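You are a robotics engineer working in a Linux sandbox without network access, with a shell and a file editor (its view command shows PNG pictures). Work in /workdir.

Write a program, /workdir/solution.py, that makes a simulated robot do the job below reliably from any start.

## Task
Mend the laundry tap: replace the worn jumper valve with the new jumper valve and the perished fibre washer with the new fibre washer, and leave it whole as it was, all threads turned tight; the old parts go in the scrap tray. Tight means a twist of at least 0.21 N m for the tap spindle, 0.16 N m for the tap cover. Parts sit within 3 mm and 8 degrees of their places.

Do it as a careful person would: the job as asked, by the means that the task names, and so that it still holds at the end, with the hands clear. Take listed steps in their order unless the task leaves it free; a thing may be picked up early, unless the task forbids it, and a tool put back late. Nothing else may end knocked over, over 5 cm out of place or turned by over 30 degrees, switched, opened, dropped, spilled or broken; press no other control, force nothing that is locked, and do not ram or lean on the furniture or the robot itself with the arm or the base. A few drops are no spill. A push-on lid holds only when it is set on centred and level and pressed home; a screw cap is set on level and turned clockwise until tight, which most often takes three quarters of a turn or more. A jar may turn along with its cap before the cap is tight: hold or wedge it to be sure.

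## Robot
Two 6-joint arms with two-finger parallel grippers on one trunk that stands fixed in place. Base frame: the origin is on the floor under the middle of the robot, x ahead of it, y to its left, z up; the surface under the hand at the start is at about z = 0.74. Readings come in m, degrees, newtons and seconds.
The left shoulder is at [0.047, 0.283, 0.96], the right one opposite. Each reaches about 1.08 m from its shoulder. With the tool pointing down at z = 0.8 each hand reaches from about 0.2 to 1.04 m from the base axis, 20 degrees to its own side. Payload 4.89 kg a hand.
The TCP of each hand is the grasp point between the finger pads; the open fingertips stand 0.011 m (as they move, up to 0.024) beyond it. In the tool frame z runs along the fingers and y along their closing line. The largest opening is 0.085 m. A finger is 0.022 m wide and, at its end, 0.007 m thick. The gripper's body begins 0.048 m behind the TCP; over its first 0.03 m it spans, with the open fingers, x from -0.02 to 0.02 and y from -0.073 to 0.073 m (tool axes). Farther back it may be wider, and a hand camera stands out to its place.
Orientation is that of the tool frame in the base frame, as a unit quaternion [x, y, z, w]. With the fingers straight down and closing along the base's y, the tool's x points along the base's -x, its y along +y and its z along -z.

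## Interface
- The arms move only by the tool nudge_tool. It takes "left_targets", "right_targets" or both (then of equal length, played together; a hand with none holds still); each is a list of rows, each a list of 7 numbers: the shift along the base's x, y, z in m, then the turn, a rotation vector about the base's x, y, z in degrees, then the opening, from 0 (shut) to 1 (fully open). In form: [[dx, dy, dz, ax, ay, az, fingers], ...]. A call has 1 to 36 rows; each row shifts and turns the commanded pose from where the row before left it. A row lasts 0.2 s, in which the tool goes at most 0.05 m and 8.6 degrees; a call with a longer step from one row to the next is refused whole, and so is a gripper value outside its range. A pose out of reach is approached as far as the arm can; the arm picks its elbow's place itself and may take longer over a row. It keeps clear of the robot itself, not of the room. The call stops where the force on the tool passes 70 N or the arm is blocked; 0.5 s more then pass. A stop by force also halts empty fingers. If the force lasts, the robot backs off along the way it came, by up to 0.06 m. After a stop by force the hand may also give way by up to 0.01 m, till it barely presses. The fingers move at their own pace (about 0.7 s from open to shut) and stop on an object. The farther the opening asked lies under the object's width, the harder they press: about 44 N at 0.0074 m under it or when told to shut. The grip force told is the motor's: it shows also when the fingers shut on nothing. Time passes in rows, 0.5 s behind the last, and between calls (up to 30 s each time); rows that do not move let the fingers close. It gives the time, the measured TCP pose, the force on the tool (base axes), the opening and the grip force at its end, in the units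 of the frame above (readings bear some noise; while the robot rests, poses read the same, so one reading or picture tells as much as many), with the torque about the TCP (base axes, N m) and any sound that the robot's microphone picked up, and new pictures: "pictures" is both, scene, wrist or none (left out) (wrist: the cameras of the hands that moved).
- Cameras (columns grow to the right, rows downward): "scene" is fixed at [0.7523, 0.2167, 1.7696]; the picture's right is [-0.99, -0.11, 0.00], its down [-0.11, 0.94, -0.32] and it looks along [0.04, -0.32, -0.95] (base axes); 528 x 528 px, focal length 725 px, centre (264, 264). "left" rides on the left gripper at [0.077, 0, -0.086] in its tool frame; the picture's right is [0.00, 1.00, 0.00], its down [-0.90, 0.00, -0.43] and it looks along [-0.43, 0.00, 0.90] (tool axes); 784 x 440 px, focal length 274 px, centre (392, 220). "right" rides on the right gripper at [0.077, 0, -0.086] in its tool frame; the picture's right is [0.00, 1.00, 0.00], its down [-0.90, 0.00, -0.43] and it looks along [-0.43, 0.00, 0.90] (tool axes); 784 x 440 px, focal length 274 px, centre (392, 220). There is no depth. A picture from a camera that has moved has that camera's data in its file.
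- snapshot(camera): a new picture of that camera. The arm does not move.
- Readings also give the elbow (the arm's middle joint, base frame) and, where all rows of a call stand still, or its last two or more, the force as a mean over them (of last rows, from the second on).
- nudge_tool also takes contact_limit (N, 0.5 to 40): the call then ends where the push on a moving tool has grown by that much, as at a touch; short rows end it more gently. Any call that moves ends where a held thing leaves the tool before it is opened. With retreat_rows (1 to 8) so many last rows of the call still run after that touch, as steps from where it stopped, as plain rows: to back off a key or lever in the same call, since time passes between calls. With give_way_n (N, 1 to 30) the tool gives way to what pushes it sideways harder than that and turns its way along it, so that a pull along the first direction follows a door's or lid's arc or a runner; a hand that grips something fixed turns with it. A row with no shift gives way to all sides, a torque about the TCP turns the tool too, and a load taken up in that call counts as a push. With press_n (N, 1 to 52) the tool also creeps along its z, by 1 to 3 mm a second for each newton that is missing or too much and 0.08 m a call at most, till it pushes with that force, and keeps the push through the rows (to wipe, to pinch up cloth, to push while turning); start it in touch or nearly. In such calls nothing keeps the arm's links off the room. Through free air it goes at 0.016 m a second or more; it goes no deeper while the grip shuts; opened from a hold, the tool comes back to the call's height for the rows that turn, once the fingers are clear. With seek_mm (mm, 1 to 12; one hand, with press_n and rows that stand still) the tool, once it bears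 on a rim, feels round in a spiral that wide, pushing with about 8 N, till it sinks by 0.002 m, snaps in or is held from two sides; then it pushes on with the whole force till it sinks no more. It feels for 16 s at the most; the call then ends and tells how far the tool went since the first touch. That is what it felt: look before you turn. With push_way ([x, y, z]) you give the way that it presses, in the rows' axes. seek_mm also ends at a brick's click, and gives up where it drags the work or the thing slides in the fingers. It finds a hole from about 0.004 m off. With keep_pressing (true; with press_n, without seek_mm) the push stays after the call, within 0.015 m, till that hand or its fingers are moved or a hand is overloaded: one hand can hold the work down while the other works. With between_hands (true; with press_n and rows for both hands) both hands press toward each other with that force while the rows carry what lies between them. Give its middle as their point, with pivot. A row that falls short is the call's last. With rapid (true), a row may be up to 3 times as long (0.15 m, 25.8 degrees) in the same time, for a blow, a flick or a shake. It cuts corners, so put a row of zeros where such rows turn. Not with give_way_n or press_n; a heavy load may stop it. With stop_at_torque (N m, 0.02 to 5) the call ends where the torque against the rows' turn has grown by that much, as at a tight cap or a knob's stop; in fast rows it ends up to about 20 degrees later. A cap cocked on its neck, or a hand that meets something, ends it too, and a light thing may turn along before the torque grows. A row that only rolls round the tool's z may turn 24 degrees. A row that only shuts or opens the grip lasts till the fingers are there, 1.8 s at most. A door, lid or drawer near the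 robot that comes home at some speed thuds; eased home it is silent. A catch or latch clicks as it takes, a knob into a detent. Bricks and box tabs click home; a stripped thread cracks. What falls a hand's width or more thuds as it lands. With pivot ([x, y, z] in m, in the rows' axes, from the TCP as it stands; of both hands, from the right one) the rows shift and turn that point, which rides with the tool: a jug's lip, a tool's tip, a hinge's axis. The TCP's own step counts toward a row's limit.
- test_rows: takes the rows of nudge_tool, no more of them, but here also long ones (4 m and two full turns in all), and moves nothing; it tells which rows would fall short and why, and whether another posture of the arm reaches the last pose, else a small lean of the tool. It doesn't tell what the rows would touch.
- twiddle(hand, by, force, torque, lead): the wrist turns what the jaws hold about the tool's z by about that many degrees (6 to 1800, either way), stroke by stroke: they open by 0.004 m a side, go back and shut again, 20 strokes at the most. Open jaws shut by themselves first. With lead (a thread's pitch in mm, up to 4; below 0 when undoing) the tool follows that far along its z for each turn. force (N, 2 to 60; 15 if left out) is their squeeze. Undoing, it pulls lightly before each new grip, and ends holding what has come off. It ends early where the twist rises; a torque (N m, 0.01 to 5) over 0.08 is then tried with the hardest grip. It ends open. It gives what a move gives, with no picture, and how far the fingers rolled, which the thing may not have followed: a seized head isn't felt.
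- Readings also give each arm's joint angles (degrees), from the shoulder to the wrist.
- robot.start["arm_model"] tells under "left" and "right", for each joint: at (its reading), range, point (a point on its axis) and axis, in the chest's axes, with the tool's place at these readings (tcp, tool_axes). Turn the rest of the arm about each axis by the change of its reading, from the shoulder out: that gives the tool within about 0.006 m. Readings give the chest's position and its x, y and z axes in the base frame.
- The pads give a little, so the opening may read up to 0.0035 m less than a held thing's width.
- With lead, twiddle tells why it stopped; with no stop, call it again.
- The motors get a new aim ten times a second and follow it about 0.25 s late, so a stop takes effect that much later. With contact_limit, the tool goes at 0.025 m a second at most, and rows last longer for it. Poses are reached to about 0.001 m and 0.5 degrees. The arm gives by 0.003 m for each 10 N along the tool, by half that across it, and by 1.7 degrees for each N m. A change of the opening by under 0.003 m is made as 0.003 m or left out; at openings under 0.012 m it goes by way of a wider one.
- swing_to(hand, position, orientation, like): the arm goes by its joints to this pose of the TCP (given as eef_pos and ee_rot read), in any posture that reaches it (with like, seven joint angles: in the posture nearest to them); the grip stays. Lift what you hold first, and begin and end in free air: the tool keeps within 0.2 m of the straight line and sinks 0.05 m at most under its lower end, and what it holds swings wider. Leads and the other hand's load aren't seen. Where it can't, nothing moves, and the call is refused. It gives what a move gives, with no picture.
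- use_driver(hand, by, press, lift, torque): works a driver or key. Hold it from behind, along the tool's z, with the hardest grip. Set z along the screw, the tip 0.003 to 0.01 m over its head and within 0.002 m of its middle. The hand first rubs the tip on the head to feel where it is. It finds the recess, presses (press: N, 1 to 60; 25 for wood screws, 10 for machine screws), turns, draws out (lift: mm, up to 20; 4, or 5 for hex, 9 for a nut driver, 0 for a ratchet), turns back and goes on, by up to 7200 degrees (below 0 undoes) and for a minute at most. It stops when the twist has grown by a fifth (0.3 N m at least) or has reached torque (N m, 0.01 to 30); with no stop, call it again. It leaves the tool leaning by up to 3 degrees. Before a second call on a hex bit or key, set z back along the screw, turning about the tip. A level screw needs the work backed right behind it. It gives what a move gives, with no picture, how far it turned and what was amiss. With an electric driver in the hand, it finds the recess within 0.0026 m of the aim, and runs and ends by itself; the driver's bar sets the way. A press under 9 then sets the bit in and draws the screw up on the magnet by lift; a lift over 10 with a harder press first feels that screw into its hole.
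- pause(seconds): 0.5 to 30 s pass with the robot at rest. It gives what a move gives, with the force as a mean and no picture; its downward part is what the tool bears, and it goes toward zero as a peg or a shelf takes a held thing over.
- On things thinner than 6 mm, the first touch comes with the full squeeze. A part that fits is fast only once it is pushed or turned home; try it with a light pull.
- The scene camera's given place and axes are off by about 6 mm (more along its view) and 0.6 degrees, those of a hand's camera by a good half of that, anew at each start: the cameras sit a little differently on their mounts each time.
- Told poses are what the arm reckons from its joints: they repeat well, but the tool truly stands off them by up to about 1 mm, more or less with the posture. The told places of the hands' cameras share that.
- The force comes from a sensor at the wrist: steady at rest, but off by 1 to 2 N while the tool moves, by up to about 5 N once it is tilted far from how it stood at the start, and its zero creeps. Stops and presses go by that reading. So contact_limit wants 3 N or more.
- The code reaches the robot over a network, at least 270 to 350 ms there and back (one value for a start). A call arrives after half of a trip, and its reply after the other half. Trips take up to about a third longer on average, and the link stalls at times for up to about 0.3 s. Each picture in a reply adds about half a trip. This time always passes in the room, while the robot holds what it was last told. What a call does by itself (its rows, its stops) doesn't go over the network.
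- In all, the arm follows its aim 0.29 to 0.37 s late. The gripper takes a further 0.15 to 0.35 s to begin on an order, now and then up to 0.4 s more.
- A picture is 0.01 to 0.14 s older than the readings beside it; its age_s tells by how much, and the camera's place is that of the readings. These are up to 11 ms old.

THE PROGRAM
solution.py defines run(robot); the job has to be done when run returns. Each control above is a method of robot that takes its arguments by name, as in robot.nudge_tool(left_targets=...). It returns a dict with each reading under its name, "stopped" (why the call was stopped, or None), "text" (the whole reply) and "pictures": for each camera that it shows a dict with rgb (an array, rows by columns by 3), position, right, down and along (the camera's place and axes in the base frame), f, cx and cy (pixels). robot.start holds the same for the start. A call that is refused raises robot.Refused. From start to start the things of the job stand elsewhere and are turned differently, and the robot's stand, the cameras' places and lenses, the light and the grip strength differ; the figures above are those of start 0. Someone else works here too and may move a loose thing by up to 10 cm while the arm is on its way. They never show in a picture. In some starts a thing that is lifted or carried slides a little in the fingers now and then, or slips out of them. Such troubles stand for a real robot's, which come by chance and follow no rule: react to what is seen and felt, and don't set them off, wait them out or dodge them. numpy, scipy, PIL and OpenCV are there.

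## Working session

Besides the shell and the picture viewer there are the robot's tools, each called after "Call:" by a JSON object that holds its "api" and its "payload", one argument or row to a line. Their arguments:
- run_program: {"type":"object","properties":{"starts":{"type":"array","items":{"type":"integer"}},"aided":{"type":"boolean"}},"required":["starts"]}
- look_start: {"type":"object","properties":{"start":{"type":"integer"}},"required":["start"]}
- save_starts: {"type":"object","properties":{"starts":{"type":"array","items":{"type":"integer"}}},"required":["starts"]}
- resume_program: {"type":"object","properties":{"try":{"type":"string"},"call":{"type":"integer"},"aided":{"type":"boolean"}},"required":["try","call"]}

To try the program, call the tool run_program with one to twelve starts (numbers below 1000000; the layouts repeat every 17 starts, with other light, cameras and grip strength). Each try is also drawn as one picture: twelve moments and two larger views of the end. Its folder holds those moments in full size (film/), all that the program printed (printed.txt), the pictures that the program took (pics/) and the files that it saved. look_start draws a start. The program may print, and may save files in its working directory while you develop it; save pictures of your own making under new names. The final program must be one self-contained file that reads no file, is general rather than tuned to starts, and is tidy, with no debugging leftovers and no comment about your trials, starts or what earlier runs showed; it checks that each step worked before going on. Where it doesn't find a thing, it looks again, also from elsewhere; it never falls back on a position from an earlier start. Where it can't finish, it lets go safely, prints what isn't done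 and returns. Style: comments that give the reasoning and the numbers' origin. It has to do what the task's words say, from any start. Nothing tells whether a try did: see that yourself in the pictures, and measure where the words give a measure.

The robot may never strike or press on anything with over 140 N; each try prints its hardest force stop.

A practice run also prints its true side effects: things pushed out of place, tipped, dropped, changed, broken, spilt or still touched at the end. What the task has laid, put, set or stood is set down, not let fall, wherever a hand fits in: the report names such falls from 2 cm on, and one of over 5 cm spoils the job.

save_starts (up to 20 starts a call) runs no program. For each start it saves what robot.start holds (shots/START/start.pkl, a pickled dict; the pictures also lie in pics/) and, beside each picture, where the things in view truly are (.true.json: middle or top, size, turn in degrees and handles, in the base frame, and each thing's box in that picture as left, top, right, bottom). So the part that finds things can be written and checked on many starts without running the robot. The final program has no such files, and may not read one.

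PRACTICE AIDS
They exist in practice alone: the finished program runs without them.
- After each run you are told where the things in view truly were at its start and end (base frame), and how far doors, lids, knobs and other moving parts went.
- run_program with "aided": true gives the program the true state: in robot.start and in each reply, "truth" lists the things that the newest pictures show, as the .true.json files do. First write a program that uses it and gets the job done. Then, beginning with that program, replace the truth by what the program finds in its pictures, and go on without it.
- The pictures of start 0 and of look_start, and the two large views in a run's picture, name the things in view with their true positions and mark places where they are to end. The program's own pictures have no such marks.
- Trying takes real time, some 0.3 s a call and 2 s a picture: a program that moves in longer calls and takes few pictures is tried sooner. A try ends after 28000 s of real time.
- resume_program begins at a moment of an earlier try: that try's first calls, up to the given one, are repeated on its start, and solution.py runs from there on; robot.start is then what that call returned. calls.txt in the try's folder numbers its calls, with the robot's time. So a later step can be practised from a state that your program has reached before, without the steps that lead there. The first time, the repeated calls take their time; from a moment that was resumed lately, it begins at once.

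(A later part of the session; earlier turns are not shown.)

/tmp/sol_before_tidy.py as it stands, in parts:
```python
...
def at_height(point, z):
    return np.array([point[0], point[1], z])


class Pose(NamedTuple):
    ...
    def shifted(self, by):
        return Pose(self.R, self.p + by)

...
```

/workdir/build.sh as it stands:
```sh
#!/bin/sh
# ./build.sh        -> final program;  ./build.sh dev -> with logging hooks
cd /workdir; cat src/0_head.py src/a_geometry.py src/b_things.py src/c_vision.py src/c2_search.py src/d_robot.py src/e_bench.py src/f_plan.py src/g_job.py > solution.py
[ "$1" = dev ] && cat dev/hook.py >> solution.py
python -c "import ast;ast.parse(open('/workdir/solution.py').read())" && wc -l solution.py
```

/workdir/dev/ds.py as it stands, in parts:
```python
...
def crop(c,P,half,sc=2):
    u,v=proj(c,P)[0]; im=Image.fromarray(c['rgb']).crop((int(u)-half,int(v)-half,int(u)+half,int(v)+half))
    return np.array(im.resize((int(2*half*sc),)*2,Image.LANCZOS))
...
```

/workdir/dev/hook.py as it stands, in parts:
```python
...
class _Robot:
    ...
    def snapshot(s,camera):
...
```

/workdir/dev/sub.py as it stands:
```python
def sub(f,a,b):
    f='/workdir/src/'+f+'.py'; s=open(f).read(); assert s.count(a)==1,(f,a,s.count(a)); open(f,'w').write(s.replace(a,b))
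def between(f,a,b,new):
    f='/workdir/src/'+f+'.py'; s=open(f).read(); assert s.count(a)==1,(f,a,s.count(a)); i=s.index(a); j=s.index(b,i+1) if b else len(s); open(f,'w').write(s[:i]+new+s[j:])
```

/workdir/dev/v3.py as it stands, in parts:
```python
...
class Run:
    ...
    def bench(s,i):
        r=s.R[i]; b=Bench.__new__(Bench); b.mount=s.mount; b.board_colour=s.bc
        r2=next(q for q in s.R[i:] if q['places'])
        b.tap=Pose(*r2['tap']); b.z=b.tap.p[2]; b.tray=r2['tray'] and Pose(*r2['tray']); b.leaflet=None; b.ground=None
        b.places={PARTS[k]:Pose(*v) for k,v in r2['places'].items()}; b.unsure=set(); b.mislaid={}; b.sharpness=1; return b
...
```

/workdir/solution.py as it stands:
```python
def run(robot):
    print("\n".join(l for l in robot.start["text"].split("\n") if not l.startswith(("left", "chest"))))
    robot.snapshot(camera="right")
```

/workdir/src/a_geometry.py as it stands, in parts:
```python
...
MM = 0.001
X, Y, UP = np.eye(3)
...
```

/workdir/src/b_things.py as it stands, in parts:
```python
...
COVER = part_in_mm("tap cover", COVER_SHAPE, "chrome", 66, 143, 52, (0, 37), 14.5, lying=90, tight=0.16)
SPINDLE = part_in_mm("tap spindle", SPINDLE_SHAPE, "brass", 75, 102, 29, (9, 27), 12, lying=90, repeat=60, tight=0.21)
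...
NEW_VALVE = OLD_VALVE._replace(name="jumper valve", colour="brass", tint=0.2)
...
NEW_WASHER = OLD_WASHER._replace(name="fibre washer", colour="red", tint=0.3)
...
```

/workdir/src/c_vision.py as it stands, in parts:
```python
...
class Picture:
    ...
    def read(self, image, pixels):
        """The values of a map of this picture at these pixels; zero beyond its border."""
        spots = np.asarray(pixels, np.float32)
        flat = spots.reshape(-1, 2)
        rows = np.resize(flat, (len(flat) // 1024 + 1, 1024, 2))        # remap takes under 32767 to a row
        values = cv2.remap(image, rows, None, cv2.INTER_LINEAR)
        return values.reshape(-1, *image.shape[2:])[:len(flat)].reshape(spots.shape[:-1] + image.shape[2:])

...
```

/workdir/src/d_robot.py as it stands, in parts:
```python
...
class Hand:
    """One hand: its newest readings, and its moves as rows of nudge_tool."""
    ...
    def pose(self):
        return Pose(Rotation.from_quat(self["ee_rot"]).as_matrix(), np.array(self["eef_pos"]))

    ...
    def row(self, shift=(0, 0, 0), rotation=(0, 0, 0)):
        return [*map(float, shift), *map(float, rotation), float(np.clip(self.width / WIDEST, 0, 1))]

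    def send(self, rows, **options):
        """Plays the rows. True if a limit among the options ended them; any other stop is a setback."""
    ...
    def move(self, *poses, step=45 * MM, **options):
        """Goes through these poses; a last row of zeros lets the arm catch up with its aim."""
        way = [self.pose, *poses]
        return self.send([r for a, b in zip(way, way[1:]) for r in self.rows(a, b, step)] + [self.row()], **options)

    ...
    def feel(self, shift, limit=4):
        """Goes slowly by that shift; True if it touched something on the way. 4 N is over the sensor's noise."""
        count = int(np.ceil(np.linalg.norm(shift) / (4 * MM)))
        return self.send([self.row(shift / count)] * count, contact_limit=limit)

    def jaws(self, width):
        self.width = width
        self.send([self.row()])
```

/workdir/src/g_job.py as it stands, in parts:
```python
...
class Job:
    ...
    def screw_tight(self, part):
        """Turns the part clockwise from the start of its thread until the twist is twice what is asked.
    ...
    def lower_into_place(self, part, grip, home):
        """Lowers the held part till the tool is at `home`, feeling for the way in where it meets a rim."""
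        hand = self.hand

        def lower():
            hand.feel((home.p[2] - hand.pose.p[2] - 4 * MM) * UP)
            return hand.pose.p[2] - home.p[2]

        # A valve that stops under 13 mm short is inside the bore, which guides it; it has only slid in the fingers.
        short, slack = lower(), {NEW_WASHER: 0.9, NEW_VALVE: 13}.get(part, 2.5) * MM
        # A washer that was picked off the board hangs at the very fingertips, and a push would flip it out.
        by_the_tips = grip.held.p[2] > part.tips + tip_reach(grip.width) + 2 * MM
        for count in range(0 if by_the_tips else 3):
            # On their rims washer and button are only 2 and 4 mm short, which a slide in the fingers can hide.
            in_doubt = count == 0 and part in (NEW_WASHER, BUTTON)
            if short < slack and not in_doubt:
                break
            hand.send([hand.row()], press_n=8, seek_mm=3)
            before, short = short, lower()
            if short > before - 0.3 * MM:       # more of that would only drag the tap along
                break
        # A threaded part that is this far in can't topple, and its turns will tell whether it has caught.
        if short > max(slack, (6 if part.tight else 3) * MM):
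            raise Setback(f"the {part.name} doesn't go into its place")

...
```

Call:
{"api": "resume_program", "payload": {
  "try": "049_start625",
  "call": 356
}}

```text
start 625: the program ran to its end; ended at 702 s after 1 calls; force stops 0; side effects: tap spindle is still touched; picture: runs/054_start625/film.png
truly, at the start (base frame, m): jumper valve middle [0.664, -0.269, 0.767], turned 139.0 degrees; fibre washer middle [0.555, -0.068, 0.76], turned -180.0 degrees; cross handle middle [0.82, -0.118, 0.875], turned -180.0 degrees; tap spindle middle [0.82, -0.118, 0.858], turned -180.0 degrees; tap cover middle [0.82, -0.118, 0.838], turned 180.0 degrees; tap button middle [0.82, -0.118, 0.891], turned -180.0 degrees; tap scrap top [0.658, -0.107, 0.753], turned -89.0 degrees; tap leaflet middle [0.696, -0.467, 0.873], turned -178.0 degrees
truly, at the end (base frame, m): jumper valve middle [0.813, -0.119, 0.833], turned 105.0 degrees; fibre washer middle [0.813, -0.119, 0.831], turned 178.0 degrees; cross handle middle [0.788, -0.232, 0.759], turned 180.0 degrees; tap spindle middle [0.586, -0.253, 0.783], turned 90.0 degrees; tap cover middle [0.641, -0.208, 0.772], turned 90.0 degrees; tap button middle [0.719, -0.217, 0.755], turned -179.0 degrees; worn jumper valve middle [0.688, -0.106, 0.771], turned -179.0 degrees; perished fibre washer middle [0.646, -0.107, 0.754], turned 151.0 degrees; tap scrap top [0.658, -0.107, 0.753], turned -89.0 degrees; scrap tray middle [0.658, -0.107, 0.76], turned -89.0 degrees; tap leaflet middle [0.696, -0.467, 0.873], turned -178.0 degrees; towel basket middle [0.365, -0.128, 0.757], turned -180.0 degrees; apricot towel middle [0.364, -0.12, 0.759], its own corners [[0.454, -0.034, 0.747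], [0.271, -0.038, 0.747], [0.283, -0.215, 0.792], [0.456, -0.222, 0.747]], 30% lying open; tap board middle [0.82, -0.143, 0.753], turned -180.0 degrees; tap body middle [0.832, -0.119, 0.79], turned -180.0 degrees
time_s: 701.8
right_eef_pos: [0.5865, -0.2527, 0.788]
right_ee_rot: [0.001, 1.0, 0.002, -0.004]
right_force: [0.4, 0.3, 0.4]
right_wrist_torque: [0.0, 0.0, -0.01]
right_opening: 0.0283
right_grasp_force: 42.0
right_joint angles: [3.5, 27.2, 0.0, 114.4, 141.2, 89.7, 3.6]
right_elbow: [0.253, -0.4009, 1.338]
right joints allow a turn about the tool's z of: [170.0, -170.0]
stopped in row 4 (right hand): the force on the tool changed by as much as was asked; the commanded pose now lies on the row's line, as far along as the tool got
```

```bash
cd /workdir && python - <<'E'
exec(open('dev/sub.py').read())
f='src/g_job.py'
sub(f,'''        # A valve that stops under 13 mm short is inside the bore, which guides it; it has only slid in the fingers.
        short, slack = lower(), {NEW_WASHER: 0.9, NEW_VALVE: 13}.get(part, 2.5) * MM
''','''        # Under 13 mm short, the valve is in the bore and the spindle over the valve's stem, which guide them.
        # They have then only slid in the fingers, and feeling round would push the tap about.
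        short, slack = lower(), {NEW_WASHER: 0.9, NEW_VALVE: 13, SPINDLE: 13}.get(part, 2.5) * MM
''')
sub(f,'''        # A threaded part that is this far in can't topple, and its turns will tell whether it has caught.
        if short > max(slack, (6 if part.tight else 3) * MM):
''','''        # A cover that is within 6 mm can't topple, and its turns will tell whether it has caught.
        if short > max(slack, (6 if part is COVER else 3) * MM):
''')
E
./build.sh && diff solution.py dev/final_v2.py.txt; cat src/f_plan.py | sed -n 1,140p
```

```text
1901 solution.py


# ---------------------------------------------------------------- choosing grips and places

MOST_LEAN = 62          # degrees; beyond it the gripper's body comes down on the board
HAND_ROOM = 40 * MM     # what a slanting hand needs beside a part
STANDING = (0, 12)      # tilts to stand a part down at; from 12 degrees each tips onto its foot by itself


class Grip(NamedTuple):
    tool: Pose          # where the hand closes
    held: Pose          # the part, in tool axes
    pitch: float        # the tool's angle from the part's axis, about the closing line
    width: float
    opening: float


def cheapest(options, room_for):
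    """Of (cost, option) pairs the best that leaves 1 mm of room; each mm short of 6 adds to the cost."""
    best, least = None, np.inf
    for cost, option in sorted(options, key=lambda entry: entry[0]):
        if cost >= least:
            break
        room = room_for(option) / MM
        cost += 2 * max(6 - room, 0)
        if room > 1 and cost < least:
            best, least = option, cost
    return best


class Planner:
    """Finds grips and set-downs that keep hand and arm off everything on the bench."""

    def __init__(self, bench):
        self.bench = bench
        self.failed = []        # tool poses at which the hand met something unforeseen

    def shyness(self, tool):
        """The cost of going again where the hand has been to no avail."""
        return 10 * sum(np.linalg.norm(tool.p - other.p) < 0.02 and np.linalg.norm(turn_between(tool.R, other.R)) < 25
                        for other in self.failed)

    def floor(self, part, pose):
        """How low the fingertips can go at the part: they can't follow a valve past the washer into the bore."""
        if part.shape is VALVE_SHAPE and self.bench.on_tap(pose):
            return self.bench.z + OLD_WASHER.seat + OLD_WASHER.band[1]
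        return self.bench.floor_under(part, pose)

    def grips(self, part, pose, yaw, slanting):
        """(cost, grip) for the square grips, from straight along the part's axis, and perhaps slanting ones.

        Costs are about a point for each ten degrees of lean.
        """
        if part.repeat:
            frame, rolls = pose, range(0, 360, 30 if part is SPINDLE and pose.tilt > 45 else part.repeat)
        else:       # a round part may be turned about its axis till its y is level
            bearing = pose.bearing if 1 < pose.tilt < 179 else 0
            frame, rolls = Pose(turn(bearing * UP) @ turn(pose.tilt * Y), pose.p), range(0, 360, 15)
        band, floor = np.outer(np.arange(*part.band, 0.5 * MM), UP), self.floor(part, pose)
        for roll, pitch in itertools.product(rolls, range(-180, 180, 6) if slanting else [0]):
            R = turn((roll + 90) * UP) @ turn(pitch * Y) @ DOWN     # at no roll the fingers close along its x
            tool_yaw, lean = yaw_and_lean(frame.R @ R)
            if np.linalg.norm(lean) > MOST_LEAN or abs(tool_yaw) > YAW_LIMIT + 2:
                continue
            width = part.width / np.cos(np.radians(wrapped(roll, part.repeat or 15)))
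            tip = tip_reach(width)
            places = [(0, (part.tips + tip) * UP)] if pitch == 0 else []
            if slanting:    # the part's axis crosses the pads 12 mm from their tips, at or beside their middle
                places += [(12 + abs(across) / 4, along * UP - R @ [across * MM, 0, tip - 12 * MM])
                           for along in np.linspace(*part.band, 6)[1:-1] for across in (0, -6, 6)]
            # The fingers come in 16 mm wider than the part, or 9 where it is narrow.
            for (cost, p), margin in itertools.product(places, (16, 9)):
                # The hand goes only as deep as the floor lets it.
                tool = frame @ Pose(R, p)
                tips = np.concatenate([finger_blocks(w)[:2, :4] for w in (width, width + margin * MM)])
                tool = tool.shifted(tool.axis * max(floor + 0.5 * MM - tool(tips)[..., 2].min(), 0) / tool.axis[2])
                held = tool.inverse() @ frame
                x, _, z = held(band).T
                # How many mm of its side lie on the pads, which are 22 by 38 mm; on under 7 it would swivel.
                touching = ((abs(x) < 10.5 * MM) & (z < tip) & (z > tip - 34 * MM)).sum() * 0.5
                if touching >= min(7, 0.6 * np.ptp(part.band) / MM):
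                    cost += (40 / touching + np.linalg.norm(lean) / 10 + abs(tool_yaw - yaw) / 60 + (16 - margin) / 4
                             + self.shyness(tool))
                    yield cost, Grip(tool, tool.inverse() @ pose, pitch, width, width + margin * MM)

    def backed_off(self, part, grip, tool):
        """The tool drawn back along its axis till the open fingers are 12 mm clear of the part."""
        return tool.shifted(-tool.axis * (tip_reach(grip.opening) - grip.held(part.shape.points)[:, 2].min() + 12 * MM))

    def hand_room(self, part, grip, tool, floor):
        """The least gap to other things as the hand comes down and in to that pose, and closes."""
        wide, shut = tool(hand_points(grip.opening)), tool(hand_points(grip.width + 1 * MM))
        if shut[:, 2].min() < floor + 0.3 * MM or wide[:, 2].min() < floor + 0.3 * MM:
            return 0
        back = self.backed_off(part, grip, tool).p - tool.p
        way = np.array([back * s for s in (0.2, 0.4, 0.7, 1)] + [back + UP * z for z in (0.02, 0.05, 0.1)])
        obstacles, room = self.bench.obstacles(part), np.inf
        for points in (np.concatenate([wide, shut]), wide + way[:, None]):
            room = min(room, gap(off_floor(points, floor), obstacles))
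            if room < 1 * MM:
                return 0
        return min(room, self.arm_room(tool.shifted(back), tool))

    def arm_room(self, entry, tool):
        """The arm's least gap at that pose, and high above the place from which the hand comes in."""
        return min(map(self.bench.arm_gap, (tool, Pose(entry.R, at_height(entry.p, self.bench.high)))))

    def grip_room(self, part, grip):
        """The least gap in taking that grip, to the part itself as well as to other things."""
        own, pose = [(part.shape, grip.held)], grip.tool @ grip.held
        # Only the pads may meet the part, and on their way in they have to pass its wider places.
        if gap(hand_points(grip.width + 2 * MM), own) < 0.2 * MM:
            return 0
        passing = gap(hand_points(grip.opening) - np.outer(np.arange(0, 30, 6) * MM, UP)[:, None], own)
        return min(1.5 * passing, self.hand_room(part, grip, grip.tool, self.floor(part, pose)))

    def square_grip(self, part, pose, yaw):
        return cheapest(self.grips(part, pose, yaw, False), lambda grip: self.grip_room(part, grip))

    def leans(self, grip, tilt):
        """The leans of the tool that would leave the held part at that tilt."""
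        return [lean for lean in {wrapped(grip.pitch + tilt), wrapped(grip.pitch - tilt)} if abs(lean) <= MOST_LEAN]

    def set_down(self, part, grip, tilt, spots, bearing=None):
        """The tool's pose for setting the held part down at that tilt on one of the spots (best first), or None.

        A bearing says which way the top of a lying part is to point.
        """
        options = []
        for lean in self.leans(grip, tilt):
            leant = Pose(turn(lean * Y) @ DOWN) @ grip.held
            # The fingertips reach a little past a washer, and are then the first to come down.
            lowest = leant(part.shape.points)[:, 2].min() if grip.pitch else -max(grip.held.p[2], tip_reach(grip.width))
            for heading in range(-180, 180, 15) if bearing is None else [wrapped(bearing - leant.bearing)]:
                R = turn(heading * UP) @ turn(lean * Y) @ DOWN
                foot = turn(heading * UP) @ at_height(leant(part.shape.middle), lowest)
                for rank, spot in enumerate(spots):
                    tool = Pose(R, spot - foot)
                    options.append((abs(heading) / 60 + rank + self.shyness(tool), (tool, spot[2])))
Traceback (most recent call last):
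  File "<stdin>", line 3, in <module>
  File "<string>", line 2, in sub
FileNotFoundError: [Errno 2] No such file or directory: '/workdir/src/src/g_job.py.py'
```

```bash
cd /workdir && python - <<'E'
exec(open('dev/sub.py').read())
f='g_job'
sub(f,'''        # A valve that stops under 13 mm short is inside the bore, which guides it; it has only slid in the fingers.
        short, slack = lower(), {NEW_WASHER: 0.9, NEW_VALVE: 13}.get(part, 2.5) * MM
''','''        # Under 13 mm short, the valve is in the bore and the spindle over the valve's stem, which guide them.
        # They have then only slid in the fingers, and feeling round would push the tap about.
        short, slack = lower(), {NEW_WASHER: 0.9, NEW_VALVE: 13, SPINDLE: 13}.get(part, 2.5) * MM
''')
sub(f,'''        # A threaded part that is this far in can't topple, and its turns will tell whether it has caught.
        if short > max(slack, (6 if part.tight else 3) * MM):
''','''        # A cover that is within 6 mm can't topple, and its turns will tell whether it has caught.
        if short > max(slack, (6 if part is COVER else 3) * MM):
''')
E
./build.sh; diff solution.py dev/final_v2.py.txt; ls dev/extra*; cat dev/extra_drops.py 2>/dev/null | head -40
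```

```text
1902 solution.py
1799,1801c1799,1800
<         # Under 13 mm short, the valve is in the bore and the spindle over the valve's stem, which guide them.
<         # They have then only slid in the fingers, and feeling round would push the tap about.
<         short, slack = lower(), {NEW_WASHER: 0.9, NEW_VALVE: 13, SPINDLE: 13}.get(part, 2.5) * MM
---
>         # A valve that stops under 13 mm short is inside the bore, which guides it; it has only slid in the fingers.
>         short, slack = lower(), {NEW_WASHER: 0.9, NEW_VALVE: 13}.get(part, 2.5) * MM
1813,1814c1812,1813
<         # A cover that is within 6 mm can't topple, and its turns will tell whether it has caught.
<         if short > max(slack, (6 if part is COVER else 3) * MM):
---
>         # A threaded part that is this far in can't topple, and its turns will tell whether it has caught.
>         if short > max(slack, (6 if part.tight else 3) * MM):
dev/extra_drops.py
dev/extra_drops2.py
# development only: lets chosen parts fall on their way, to test the recovery
_rng=np.random.default_rng(_START)
_CARRIES=[(p.name,'off') for p in (BUTTON,HANDLE,COVER,SPINDLE,OLD_VALVE,OLD_WASHER)]+[(p.name,'on') for p in FITTING]
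_DROPS={_CARRIES[_START%12],_CARRIES[(_START*5+7)%12]}
_old_travel=Bench.travel
def _travel(s,goal):
    if _J.carried:
        part,grip=_J.carried; key=(part.name,'on' if apart(goal.p,s.tap.p)<0.01 else 'off')
        if key in _DROPS:
            _DROPS.discard(key); h=s.hand; here=h.pose; f=_rng.choice([0,_rng.uniform(0.1,0.9),1],p=[0.2,0.6,0.2])
            z=max(s.high,goal.p[2]); mid=here.p+f*(goal.p-here.p)
            low=min(here.p[2],goal.p[2]) if (f==0 and key[1]=='on') or (f==1 and key[1]=='off') else z
            _old_travel(s,Pose(here.R if f<0.5 else goal.R,at_height(mid,_rng.uniform(low+0.02,z) if low<z else z)))
            h.jaws(grip.width+5*MM); _log('FORCED DROP',key,_hand()); h.jaws(0)
            raise Setback('forced drop of '+part.name)
    _old_travel(s,goal)
Bench.travel=_travel
```

```bash
cd /workdir && ./build.sh && cat >> solution.py <<'E'


def run(robot):
    from types import SimpleNamespace as NS
    job = Job.__new__(Job)
    job.robot, job.hand, job.fastened = robot, Hand(robot, "right"), set()
    hand = job.hand
    hand.width = 0
    hand.reply = robot.pause(seconds=0.5)
    p = hand.pose.p
    z = 0.7492
    job.bench = NS(z=z, tap=Pose(p=at_height(p, z)))
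    def say(tag): print(tag, np.round((hand.pose.p - job.bench.tap.p) / MM, 1).tolist(), round(hand.yaw), hand["force"], hand["wrist_torque"][2])
    say("above")
    hand.feel(-16 * MM * UP); say("on stem")
    hand.send([hand.row(np.array([-1.6, -0.8, 0]) * MM)])
    hand.feel((z + 116.5 * MM - hand.pose.p[2] - 4 * MM) * UP); say("lowered")
    job.screw_tight(SPINDLE); say("tight")
    hand.jaws(45 * MM); hand.move(hand.pose.shifted(60 * MM * UP)); robot.snapshot(camera="right")
E
```

```text
1902 solution.py
```

Call:
{"api": "resume_program", "payload": {
  "try": "049_start625",
  "call": 351
}}

```text
start 625: the program ran to its end; ended at 744 s after 34 calls; force stops 0; side effects: none; picture: runs/055_start625/film.png
truly, at the start (base frame, m): jumper valve middle [0.664, -0.269, 0.767], turned 139.0 degrees; fibre washer middle [0.555, -0.068, 0.76], turned -180.0 degrees; cross handle middle [0.82, -0.118, 0.875], turned -180.0 degrees; tap spindle middle [0.82, -0.118, 0.858], turned -180.0 degrees; tap cover middle [0.82, -0.118, 0.838], turned 180.0 degrees; tap button middle [0.82, -0.118, 0.891], turned -180.0 degrees; tap scrap top [0.658, -0.107, 0.753], turned -89.0 degrees; tap leaflet middle [0.696, -0.467, 0.873], turned -178.0 degrees
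truly, at the end (base frame, m): jumper valve middle [0.821, -0.118, 0.833], turned 141.0 degrees; fibre washer middle [0.82, -0.118, 0.831], turned 180.0 degrees; cross handle middle [0.789, -0.232, 0.759], turned 180.0 degrees; tap spindle middle [0.82, -0.118, 0.858], turned -125.0 degrees; tap cover middle [0.641, -0.208, 0.772], turned 90.0 degrees; tap button middle [0.719, -0.217, 0.755], turned -179.0 degrees; worn jumper valve middle [0.688, -0.106, 0.771], turned -179.0 degrees; perished fibre washer middle [0.646, -0.107, 0.754], turned 151.0 degrees; tap scrap top [0.658, -0.107, 0.753], turned -89.0 degrees; tap body middle [0.839, -0.118, 0.79], turned 180.0 degrees; tap board middle [0.82, -0.143, 0.753], turned 180.0 degrees; scrap tray middle [0.658, -0.107, 0.76], turned -89.0 degrees; tap leaflet middle [0.696, -0.467, 0.873], turned -178.0 degrees
above [0.0, 0.0, 149.6] 150 [0.4, 0.3, -1.6] 0.0
on stem [0.2, -0.2, 133.2] 150 [0.2, 0.4, -1.2] -0.01
lowered [-0.4, -0.2, 120.0] 150 [3.7, 0.8, -0.5] 0.01
tight [-0.2, -0.3, 110.2] -96 [1.6, -0.5, -0.4] 0.49
```

```bash
cd /workdir && ./build.sh && cp solution.py dev/final_v3.py.txt && awk 'length>120' solution.py; tail -3 solution.py; md5sum solution.py
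```

```text
1902 solution.py

def run(robot):
    Job(robot).run()
b1d64cae169ddfe90034d6f557a00f8b  solution.py
```

Call:
{"api": "run_program", "payload": {
  "starts": [636,637,638,639,640,641,642,643,644,645,646,647]
}}

```text
start 636: the program ran to its end; ended at 1079 s after 587 calls; force stops 0; side effects: none; picture: runs/056_start636/film.png
truly, at the start (base frame, m): jumper valve middle [0.567, -0.299, 0.767], turned -126.0 degrees; fibre washer middle [0.555, -0.168, 0.76], turned -180.0 degrees; cross handle middle [0.82, -0.218, 0.875], turned -180.0 degrees; tap spindle middle [0.82, -0.218, 0.858], turned -180.0 degrees; tap cover middle [0.82, -0.218, 0.838], turned 180.0 degrees; tap button middle [0.82, -0.218, 0.891], turned -180.0 degrees; tap scrap top [0.654, -0.24, 0.753], turned -7.0 degrees
truly, at the end (base frame, m): jumper valve middle [0.821, -0.218, 0.833], turned -127.0 degrees; fibre washer middle [0.82, -0.218, 0.831], turned -179.0 degrees; cross handle middle [0.821, -0.218, 0.875], turned -179.0 degrees; tap spindle middle [0.82, -0.218, 0.858], turned -127.0 degrees; tap cover middle [0.82, -0.218, 0.838], turned -122.0 degrees; tap button middle [0.82, -0.218, 0.891], turned -179.0 degrees; worn jumper valve middle [0.658, -0.21, 0.771], turned -180.0 degrees; perished fibre washer middle [0.653, -0.252, 0.754], turned 136.0 degrees; tap scrap top [0.654, -0.24, 0.753], turned -7.0 degrees; scrap tray middle [0.654, -0.24, 0.76], turned -7.0 degrees; tap body middle [0.839, -0.218, 0.79], turned 180.0 degrees; tap board middle [0.82, -0.243, 0.753], turned 180.0 degrees; apricot towel middle [0.364, -0.22, 0.759], its own corners [[0.454, -0.134, 0.747], [0.271, -0.138, 0.747], [0.283, -0.315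, 0.792], [0.456, -0.322, 0.747]], 30% lying open; towel basket middle [0.365, -0.228, 0.757], turned -180.0 degrees; tap leaflet middle [0.779, -0.597, 0.873], turned -166.0 degrees
The tap is mended.

start 637: the program ran to its end; ended at 1054 s after 554 calls; force stops 0; side effects: none; picture: runs/056_start637/film.png
truly, at the start (base frame, m): jumper valve middle [0.774, -0.243, 0.767], turned -109.0 degrees; fibre washer middle [0.555, -0.068, 0.76], turned -180.0 degrees; cross handle middle [0.82, -0.118, 0.875], turned -180.0 degrees; tap cover middle [0.82, -0.118, 0.838], turned 180.0 degrees; tap button middle [0.82, -0.118, 0.891], turned -180.0 degrees; tap scrap top [0.613, -0.231, 0.753], turned 91.0 degrees; scrap tray middle [0.613, -0.231, 0.76], turned 91.0 degrees
truly, at the end (base frame, m): jumper valve middle [0.821, -0.119, 0.833], turned -109.0 degrees; fibre washer middle [0.821, -0.118, 0.831], turned 180.0 degrees; cross handle middle [0.821, -0.118, 0.875], turned -179.0 degrees; tap spindle middle [0.82, -0.118, 0.858], turned -126.0 degrees; tap cover middle [0.82, -0.118, 0.838], turned -122.0 degrees; tap button middle [0.82, -0.118, 0.891], turned -156.0 degrees; worn jumper valve middle [0.643, -0.23, 0.771], turned -180.0 degrees; perished fibre washer middle [0.602, -0.231, 0.754], turned 135.0 degrees; tap scrap top [0.613, -0.231, 0.753], turned 91.0 degrees; scrap tray middle [0.613, -0.231, 0.76], turned 91.0 degrees; tap leaflet middle [0.755, -0.495, 0.873], turned -166.0 degrees; tap body middle [0.839, -0.118, 0.79], turned -180.0 degrees; tap board middle [0.82, -0.143, 0.753], turned 180.0 degrees; apricot towel middle [0.364, -0.12, 0.759], its own corners [[0.454, -0.034, 0.747], [0.271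, -0.038, 0.747], [0.283, -0.215, 0.792], [0.456, -0.222, 0.747]], 30% lying open; towel basket middle [0.365, -0.128, 0.757], turned -180.0 degrees
The tap is mended.

start 638: the program ran to its end; ended at 1196 s after 592 calls; force stops 0; side effects: none; picture: runs/056_start638/film.png
truly, at the start (base frame, m): jumper valve middle [0.688, -0.369, 0.746], turned -163.0 degrees; fibre washer middle [0.555, -0.118, 0.76], turned 180.0 degrees; cross handle middle [0.82, -0.168, 0.875], turned -180.0 degrees; tap cover middle [0.82, -0.168, 0.838], turned 180.0 degrees; tap button middle [0.82, -0.168, 0.891], turned -180.0 degrees; tap scrap top [0.558, -0.248, 0.753], turned 180.0 degrees; scrap tray middle [0.558, -0.248, 0.76], turned 180.0 degrees
truly, at the end (base frame, m): jumper valve middle [0.82, -0.169, 0.833], turned -51.0 degrees; fibre washer middle [0.82, -0.168, 0.831], turned 179.0 degrees; cross handle middle [0.821, -0.168, 0.875], turned -180.0 degrees; tap cover middle [0.82, -0.168, 0.838], turned -122.0 degrees; tap button middle [0.82, -0.168, 0.891], turned 180.0 degrees; worn jumper valve middle [0.558, -0.218, 0.771], turned 180.0 degrees; perished fibre washer middle [0.559, -0.259, 0.754], turned 135.0 degrees; tap scrap top [0.558, -0.248, 0.753], turned 180.0 degrees; scrap tray middle [0.558, -0.248, 0.76], turned 180.0 degrees; apricot towel middle [0.364, -0.17, 0.759], its own corners [[0.454, -0.084, 0.747], [0.271, -0.088, 0.747], [0.283, -0.265, 0.792], [0.456, -0.272, 0.747]], 30% lying open; towel basket middle [0.365, -0.178, 0.757], turned -180.0 degrees; tap body middle [0.839, -0.168, 0.79], turned -180.0 degrees; tap board middle [0.82, -0.193, 0.753], turned 180.0 degrees; tap leaflet middle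 [0.85, -0.515, 0.873], turned -169.0 degrees
The tap is mended.

start 639: the program ran to its end; ended at 1080 s after 564 calls; force stops 0; side effects: none; picture: runs/056_start639/film.png
truly, at the start (base frame, m): jumper valve middle [0.685, -0.264, 0.767], turned 49.0 degrees; fibre washer middle [0.555, -0.118, 0.76], turned -180.0 degrees; cross handle middle [0.82, -0.168, 0.875], turned -180.0 degrees; tap cover middle [0.82, -0.168, 0.838], turned 180.0 degrees; tap button middle [0.82, -0.168, 0.891], turned -180.0 degrees; tap scrap top [0.558, -0.248, 0.753], turned 180.0 degrees; tap leaflet middle [0.703, -0.526, 0.873], turned -178.0 degrees; scrap tray middle [0.558, -0.248, 0.76], turned 180.0 degrees
truly, at the end (base frame, m): jumper valve middle [0.821, -0.168, 0.833], turned 49.0 degrees; fibre washer middle [0.82, -0.168, 0.831], turned 180.0 degrees; cross handle middle [0.82, -0.168, 0.875], turned -180.0 degrees; tap cover middle [0.82, -0.168, 0.838], turned -121.0 degrees; tap button middle [0.82, -0.168, 0.891], turned -180.0 degrees; worn jumper valve middle [0.558, -0.218, 0.771], turned -180.0 degrees; perished fibre washer middle [0.558, -0.26, 0.754], turned 136.0 degrees; tap scrap top [0.558, -0.248, 0.753], turned 180.0 degrees; scrap tray middle [0.558, -0.248, 0.76], turned 180.0 degrees; apricot towel middle [0.364, -0.17, 0.759], its own corners [[0.454, -0.084, 0.747], [0.271, -0.088, 0.747], [0.283, -0.265, 0.792], [0.456, -0.272, 0.747]], 30% lying open; towel basket middle [0.365, -0.178, 0.757], turned -180.0 degrees; tap leaflet middle [0.703, -0.526, 0.873], turned -178.0 degrees; tap body middle [0.839, -0.168, 0.79], turned 180.0 degrees; tap board middle [0.82, -0.193, 0.753], turned 180.0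 degrees
The tap is mended.

start 640: the program ran to its end; ended at 1077 s after 575 calls; force stops 0; side effects: none; picture: runs/056_start640/film.png
truly, at the start (base frame, m): jumper valve middle [0.566, -0.011, 0.767], turned -72.0 degrees; fibre washer middle [0.555, -0.068, 0.76], turned -180.0 degrees; cross handle middle [0.82, -0.118, 0.875], turned -180.0 degrees; tap cover middle [0.82, -0.118, 0.838], turned 180.0 degrees; tap button middle [0.82, -0.118, 0.891], turned -180.0 degrees; tap scrap top [0.558, -0.198, 0.753], turned 180.0 degrees; tap leaflet middle [0.714, -0.429, 0.873], turned 172.0 degrees; scrap tray middle [0.558, -0.198, 0.76], turned 180.0 degrees; apricot towel middle [0.364, -0.12, 0.759], its own corners [[0.454, -0.034, 0.747], [0.271, -0.038, 0.747], [0.283, -0.215, 0.792], [0.456, -0.222, 0.747]], 30% lying open; towel basket middle [0.365, -0.128, 0.757], turned -180.0 degrees
truly, at the end (base frame, m): jumper valve middle [0.82, -0.118, 0.833], turned -74.0 degrees; fibre washer middle [0.819, -0.118, 0.831], turned 180.0 degrees; cross handle middle [0.821, -0.118, 0.875], turned -180.0 degrees; tap cover middle [0.82, -0.118, 0.838], turned -130.0 degrees; tap button middle [0.82, -0.118, 0.891], turned -179.0 degrees; worn jumper valve middle [0.558, -0.167, 0.771], turned -180.0 degrees; perished fibre washer middle [0.559, -0.21, 0.754], turned 133.0 degrees; tap scrap top [0.558, -0.198, 0.753], turned 180.0 degrees; scrap tray middle [0.558, -0.198, 0.76], turned 180.0 degrees; apricot towel middle [0.364, -0.12, 0.759], its own corners [[0.454, -0.034, 0.747], [0.271, -0.038, 0.747], [0.283, -0.215, 0.792], [0.456, -0.222, 0.747]], 30% lying open; towel basket middle [0.365, -0.128, 0.757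], turned -180.0 degrees; tap leaflet middle [0.714, -0.429, 0.873], turned 172.0 degrees; tap body middle [0.839, -0.118, 0.79], turned 180.0 degrees; tap board middle [0.82, -0.143, 0.753], turned 180.0 degrees
The tap is mended.

start 641: the program ran to its end; ended at 1133 s after 585 calls; force stops 0; side effects: none; picture: runs/056_start641/film.png
truly, at the start (base frame, m): jumper valve middle [0.758, -0.198, 0.767], turned -165.0 degrees; fibre washer middle [0.555, -0.068, 0.76], turned -180.0 degrees; cross handle middle [0.82, -0.118, 0.875], turned -180.0 degrees; tap spindle middle [0.82, -0.118, 0.858], turned -180.0 degrees; tap cover middle [0.82, -0.118, 0.838], turned 180.0 degrees; tap button middle [0.82, -0.118, 0.891], turned -180.0 degrees; tap scrap top [0.572, -0.183, 0.753], turned -169.0 degrees; tap leaflet middle [0.719, -0.455, 0.873], turned 171.0 degrees; scrap tray middle [0.572, -0.183, 0.76], turned -169.0 degrees
truly, at the end (base frame, m): jumper valve middle [0.82, -0.118, 0.833], turned -165.0 degrees; fibre washer middle [0.82, -0.118, 0.831], turned 163.0 degrees; cross handle middle [0.82, -0.118, 0.875], turned -180.0 degrees; tap cover middle [0.82, -0.118, 0.838], turned -122.0 degrees; tap button middle [0.82, -0.118, 0.891], turned -180.0 degrees; worn jumper valve middle [0.567, -0.153, 0.771], turned -178.0 degrees; perished fibre washer middle [0.576, -0.194, 0.754], turned 150.0 degrees; tap scrap top [0.572, -0.183, 0.753], turned -169.0 degrees; scrap tray middle [0.572, -0.183, 0.76], turned -169.0 degrees; apricot towel middle [0.364, -0.12, 0.759], its own corners [[0.454, -0.034, 0.747], [0.271, -0.038, 0.747], [0.283, -0.215, 0.792], [0.456, -0.222, 0.747]], 30% lying open; towel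 basket middle [0.365, -0.128, 0.757], turned -180.0 degrees; tap body middle [0.839, -0.118, 0.79], turned -180.0 degrees; tap board middle [0.82, -0.143, 0.753], turned 180.0 degrees; tap leaflet middle [0.719, -0.455, 0.873], turned 171.0 degrees
Setback: stopped in row 5 (right hand): the held thing left the tool; the commanded pose is now the measured one
The tap is mended.

start 642: the program ran to its end; ended at 1161 s after 590 calls; force stops 0; side effects: none; picture: runs/056_start642/film.png
truly, at the start (base frame, m): jumper valve middle [0.664, -0.269, 0.767], turned 139.0 degrees; fibre washer middle [0.555, -0.068, 0.76], turned -180.0 degrees; cross handle middle [0.82, -0.118, 0.875], turned -180.0 degrees; tap cover middle [0.82, -0.118, 0.838], turned 180.0 degrees; tap button middle [0.82, -0.118, 0.891], turned -180.0 degrees; tap scrap top [0.658, -0.107, 0.753], turned -89.0 degrees; scrap tray middle [0.658, -0.107, 0.76], turned -89.0 degrees; apricot towel middle [0.364, -0.12, 0.759], its own corners [[0.454, -0.034, 0.747], [0.271, -0.038, 0.747], [0.283, -0.215, 0.792], [0.456, -0.222, 0.747]], 30% lying open; towel basket middle [0.365, -0.128, 0.757], turned -180.0 degrees; tap leaflet middle [0.696, -0.467, 0.873], turned -178.0 degrees
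truly, at the end (base frame, m): jumper valve middle [0.821, -0.117, 0.833], turned 136.0 degrees; fibre washer middle [0.821, -0.118, 0.831], turned 179.0 degrees; cross handle middle [0.821, -0.118, 0.875], turned -179.0 degrees; tap cover middle [0.82, -0.118, 0.838], turned -116.0 degrees; tap button middle [0.82, -0.118, 0.891], turned -160.0 degrees; worn jumper valve middle [0.688, -0.106, 0.771], turned -180.0 degrees; perished fibre washer middle [0.646, -0.106, 0.754], turned 135.0 degrees; tap scrap top [0.658, -0.107, 0.753], turned -89.0 degrees; scrap tray middle [0.658, -0.107, 0.76], turned -89.0 degrees; tap body middle [0.839, -0.118, 0.79], turned 180.0 degrees; tap board middle [0.82, -0.143, 0.753], turned 180.0 degrees; tap leaflet middle [0.696, -0.467, 0.873], turned -178.0 degrees; apricot towel middle [0.364, -0.12, 0.759], its own corners [[0.454, -0.034, 0.747], [0.271, -0.038, 0.747], [0.283, -0.215, 0.792], [0.456, -0.222, 0.747]], 30% lying open; towel basket middle [0.365, -0.128, 0.757], turned -180.0 degrees
Setback: stopped in row 8 (right hand): the held thing left the tool; the commanded pose is now the measured one
The tap is mended.

start 643: the program ran to its end; ended at 1078 s after 577 calls; force stops 0; side effects: none; picture: runs/056_start643/film.png
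truly, at the start (base frame, m): jumper valve middle [0.621, -0.112, 0.767], turned -74.0 degrees; fibre washer middle [0.555, -0.068, 0.76], turned -180.0 degrees; cross handle middle [0.82, -0.118, 0.875], turned -180.0 degrees; tap spindle middle [0.82, -0.118, 0.858], turned -180.0 degrees; tap cover middle [0.82, -0.118, 0.838], turned 180.0 degrees; tap button middle [0.82, -0.118, 0.891], turned -180.0 degrees; tap scrap top [0.642, -0.252, 0.753], turned 81.0 degrees; tap leaflet middle [0.756, -0.473, 0.873], turned -175.0 degrees; scrap tray middle [0.642, -0.252, 0.76], turned 81.0 degrees
truly, at the end (base frame, m): jumper valve middle [0.821, -0.118, 0.833], turned -74.0 degrees; fibre washer middle [0.82, -0.119, 0.831], turned 172.0 degrees; cross handle middle [0.82, -0.119, 0.875], turned -179.0 degrees; tap cover middle [0.82, -0.118, 0.838], turned -121.0 degrees; tap button middle [0.82, -0.118, 0.891], turned -180.0 degrees; worn jumper valve middle [0.614, -0.247, 0.771], turned 179.0 degrees; perished fibre washer middle [0.654, -0.254, 0.754], turned -151.0 degrees; tap scrap top [0.642, -0.252, 0.753], turned 81.0 degrees; scrap tray middle [0.642, -0.252, 0.76], turned 81.0 degrees; tap leaflet middle [0.756, -0.473, 0.873], turned -175.0 degrees; tap body middle [0.839, -0.118, 0.79], turned 180.0 degrees; tap board middle [0.82, -0.143, 0.753], turned 180.0 degrees; apricot towel middle [0.364, -0.12, 0.759], its own corners [[0.454, -0.034, 0.747], [0.271, -0.038, 0.747], [0.283, -0.215, 0.792], [0.456, -0.222, 0.747]], 30% lying open; towel basket middle [0.365, -0.128, 0.757], turned -180.0 degrees
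The tap is mended.

start 644: the program ran to its end; ended at 1207 s after 595 calls; force stops 0; side effects: none; picture: runs/056_start644/film.png
truly, at the start (base frame, m): jumper valve middle [0.481, -0.162, 0.757], turned 99.0 degrees; fibre washer middle [0.555, -0.118, 0.76], turned -180.0 degrees; cross handle middle [0.82, -0.168, 0.875], turned -180.0 degrees; tap cover middle [0.82, -0.168, 0.838], turned 180.0 degrees; tap button middle [0.82, -0.168, 0.891], turned -180.0 degrees; tap scrap top [0.592, -0.3, 0.753], turned 89.0 degrees; scrap tray middle [0.592, -0.3, 0.76], turned 89.0 degrees; tap leaflet middle [0.785, -0.515, 0.873], turned -180.0 degrees; apricot towel middle [0.364, -0.17, 0.759], its own corners [[0.454, -0.084, 0.747], [0.27, -0.088, 0.747], [0.283, -0.265, 0.792], [0.456, -0.272, 0.747]], 30% lying open
truly, at the end (base frame, m): jumper valve middle [0.82, -0.168, 0.833], turned 40.0 degrees; fibre washer middle [0.819, -0.168, 0.831], turned 180.0 degrees; cross handle middle [0.82, -0.168, 0.875], turned -180.0 degrees; tap spindle middle [0.82, -0.168, 0.858], turned -133.0 degrees; tap cover middle [0.82, -0.168, 0.838], turned -125.0 degrees; tap button middle [0.82, -0.168, 0.891], turned -179.0 degrees; worn jumper valve middle [0.622, -0.3, 0.771], turned -179.0 degrees; perished fibre washer middle [0.58, -0.299, 0.754], turned 135.0 degrees; tap scrap top [0.592, -0.3, 0.753], turned 89.0 degrees; scrap tray middle [0.592, -0.3, 0.76], turned 89.0 degrees; tap leaflet middle [0.785, -0.515, 0.873], turned -180.0 degrees; tap body middle [0.839, -0.168, 0.79], turned 180.0 degrees; tap board middle [0.82, -0.193, 0.753], turned 180.0 degrees; apricot towel middle [0.364, -0.17, 0.759], its own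 corners [[0.454, -0.084, 0.747], [0.27, -0.088, 0.747], [0.283, -0.265, 0.792], [0.456, -0.272, 0.747]], 30% lying open; towel basket middle [0.365, -0.178, 0.757], turned -180.0 degrees
The tap is mended.

start 645: the program ran to its end; ended at 1114 s after 563 calls; force stops 0; side effects: none; picture: runs/056_start645/film.png
truly, at the start (base frame, m): jumper valve middle [0.646, -0.131, 0.767], turned -80.0 degrees; fibre washer middle [0.555, -0.068, 0.76], turned -180.0 degrees; cross handle middle [0.82, -0.118, 0.875], turned -180.0 degrees; tap cover middle [0.82, -0.118, 0.838], turned 180.0 degrees; tap button middle [0.82, -0.118, 0.891], turned -180.0 degrees; tap scrap top [0.564, -0.242, 0.753], turned -153.0 degrees; scrap tray middle [0.564, -0.242, 0.76], turned -153.0 degrees; apricot towel middle [0.364, -0.12, 0.759], its own corners [[0.454, -0.034, 0.747], [0.271, -0.038, 0.747], [0.283, -0.215, 0.792], [0.456, -0.222, 0.747]], 30% lying open; towel basket middle [0.365, -0.128, 0.757], turned -180.0 degrees; tap leaflet middle [0.913, -0.4, 0.873], turned -180.0 degrees
truly, at the end (base frame, m): jumper valve middle [0.821, -0.118, 0.833], turned -80.0 degrees; fibre washer middle [0.82, -0.118, 0.831], turned 172.0 degrees; cross handle middle [0.821, -0.118, 0.875], turned -179.0 degrees; tap spindle middle [0.82, -0.118, 0.858], turned -140.0 degrees; tap cover middle [0.82, -0.118, 0.838], turned -118.0 degrees; tap button middle [0.82, -0.118, 0.891], turned -178.0 degrees; worn jumper valve middle [0.551, -0.215, 0.771], turned -180.0 degrees; perished fibre washer middle [0.57, -0.252, 0.754], turned 164.0 degrees; tap scrap top [0.564, -0.242, 0.753], turned -153.0 degrees; scrap tray middle [0.564, -0.242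, 0.76], turned -153.0 degrees; apricot towel middle [0.364, -0.12, 0.759], its own corners [[0.454, -0.034, 0.747], [0.271, -0.038, 0.747], [0.283, -0.215, 0.792], [0.456, -0.222, 0.747]], 30% lying open; towel basket middle [0.365, -0.128, 0.757], turned -180.0 degrees; tap body middle [0.839, -0.118, 0.79], turned 180.0 degrees; tap board middle [0.82, -0.143, 0.753], turned 180.0 degrees; tap leaflet middle [0.913, -0.4, 0.873], turned -180.0 degrees
The tap is mended.

start 646: the program ran to its end; ended at 1083 s after 554 calls; force stops 0; side effects: none; picture: runs/056_start646/film.png
truly, at the start (base frame, m): jumper valve middle [0.699, -0.196, 0.767], turned -31.0 degrees; fibre washer middle [0.555, -0.018, 0.76], turned -180.0 degrees; cross handle middle [0.82, -0.068, 0.875], turned -180.0 degrees; tap spindle middle [0.82, -0.068, 0.858], turned -180.0 degrees; tap cover middle [0.82, -0.068, 0.838], turned 180.0 degrees; tap button middle [0.82, -0.068, 0.891], turned -180.0 degrees; tap scrap top [0.593, -0.2, 0.753], turned 76.0 degrees; tap leaflet middle [0.903, -0.37, 0.873], turned 174.0 degrees; scrap tray middle [0.593, -0.2, 0.76], turned 76.0 degrees
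truly, at the end (base frame, m): jumper valve middle [0.82, -0.067, 0.833], turned -18.0 degrees; fibre washer middle [0.82, -0.068, 0.831], turned 179.0 degrees; cross handle middle [0.82, -0.068, 0.875], turned 180.0 degrees; tap cover middle [0.82, -0.068, 0.838], turned -122.0 degrees; tap button middle [0.82, -0.068, 0.891], turned -178.0 degrees; worn jumper valve middle [0.564, -0.193, 0.771], turned -161.0 degrees; perished fibre washer middle [0.605, -0.202, 0.754], turned -150.0 degrees; tap scrap top [0.593, -0.2, 0.753], turned 76.0 degrees; scrap tray middle [0.593, -0.2, 0.76], turned 76.0 degrees; tap body middle [0.839, -0.068, 0.79], turned 180.0 degrees; tap board middle [0.82, -0.093, 0.753], turned 180.0 degrees; apricot towel middle [0.364, -0.07, 0.759], its own corners [[0.454, 0.016, 0.747], [0.271, 0.012, 0.747], [0.283, -0.165, 0.792], [0.456, -0.172, 0.747]], 30% lying open; towel basket middle [0.365, -0.078, 0.757], turned -180.0 degrees; tap leaflet middle [0.903, -0.37, 0.873], turned 174.0 degrees
The tap is mended.

start 647: the program ran to its end; ended at 1236 s after 627 calls; force stops 0; side effects: none; picture: runs/056_start647/film.png
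truly, at the start (base frame, m): jumper valve middle [0.605, -0.036, 0.767], turned -142.0 degrees; fibre washer middle [0.555, -0.068, 0.76], turned -180.0 degrees; cross handle middle [0.82, -0.118, 0.875], turned -180.0 degrees; tap cover middle [0.82, -0.118, 0.838], turned 180.0 degrees; tap button middle [0.82, -0.118, 0.891], turned -180.0 degrees; tap scrap top [0.563, -0.214, 0.753], turned 98.0 degrees; scrap tray middle [0.563, -0.214, 0.76], turned 98.0 degrees; apricot towel middle [0.364, -0.12, 0.759], its own corners [[0.454, -0.034, 0.747], [0.271, -0.038, 0.747], [0.283, -0.215, 0.792], [0.456, -0.222, 0.747]], 30% lying open; towel basket middle [0.365, -0.128, 0.757], turned -180.0 degrees
truly, at the end (base frame, m): jumper valve middle [0.821, -0.118, 0.833], turned -141.0 degrees; fibre washer middle [0.82, -0.117, 0.831], turned 178.0 degrees; cross handle middle [0.82, -0.118, 0.875], turned 180.0 degrees; tap cover middle [0.82, -0.118, 0.838], turned -121.0 degrees; tap button middle [0.82, -0.118, 0.891], turned 172.0 degrees; worn jumper valve middle [0.593, -0.209, 0.771], turned -174.0 degrees; perished fibre washer middle [0.552, -0.215, 0.754], turned 151.0 degrees; tap scrap top [0.563, -0.214, 0.753], turned 98.0 degrees; scrap tray middle [0.563, -0.214, 0.76], turned 98.0 degrees; apricot towel middle [0.364, -0.12, 0.759], its own corners [[0.454, -0.034, 0.747], [0.271, -0.038, 0.747], [0.283, -0.215, 0.792], [0.456, -0.222, 0.747]], 30% lying open; towel basket middle [0.365, -0.128, 0.757], turned -180.0 degrees; tap body middle [0.839, -0.118, 0.79], turned 180.0 degrees; tap board middle [0.82, -0.143, 0.753], turned 180.0 degrees; tap leaflet middle [0.794, -0.461, 0.873], turned 179.0 degrees
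Setback: stopped in row 4 (right hand): the held thing left the tool; the commanded pose is now the measured one
Setback: the tap button is no longer where it was
The tap is mended.
```

```bash
cd /workdir && md5sum solution.py dev/final_v3.py.txt runs/056_start647/solution.py && grep -n -i -E "truth|pickle|open\(|start [0-9]|trial|debug" solution.py | head; grep -n "print(" solution.py; python - <<'E'
from PIL import Image
W=Image.new('RGB',(1280,1200))
for i,n in enumerate((641,642,647)):
    W.paste(Image.open(f'/workdir/runs/056_start{n}/film.png').crop((0,600,1280,1000)),(0,400*i))
W.save('/workdir/dev/ends056.png')
E
```

```text
b1d64cae169ddfe90034d6f557a00f8b  solution.py
b1d64cae169ddfe90034d6f557a00f8b  dev/final_v3.py.txt
b1d64cae169ddfe90034d6f557a00f8b  runs/056_start647/solution.py
1869:                print("Setback:", trouble)
1893:            print("The tap is mended.")
1895:            print(f"Stopped, as {trouble}. Not done:", "; ".join(step[0] for step in steps))
```

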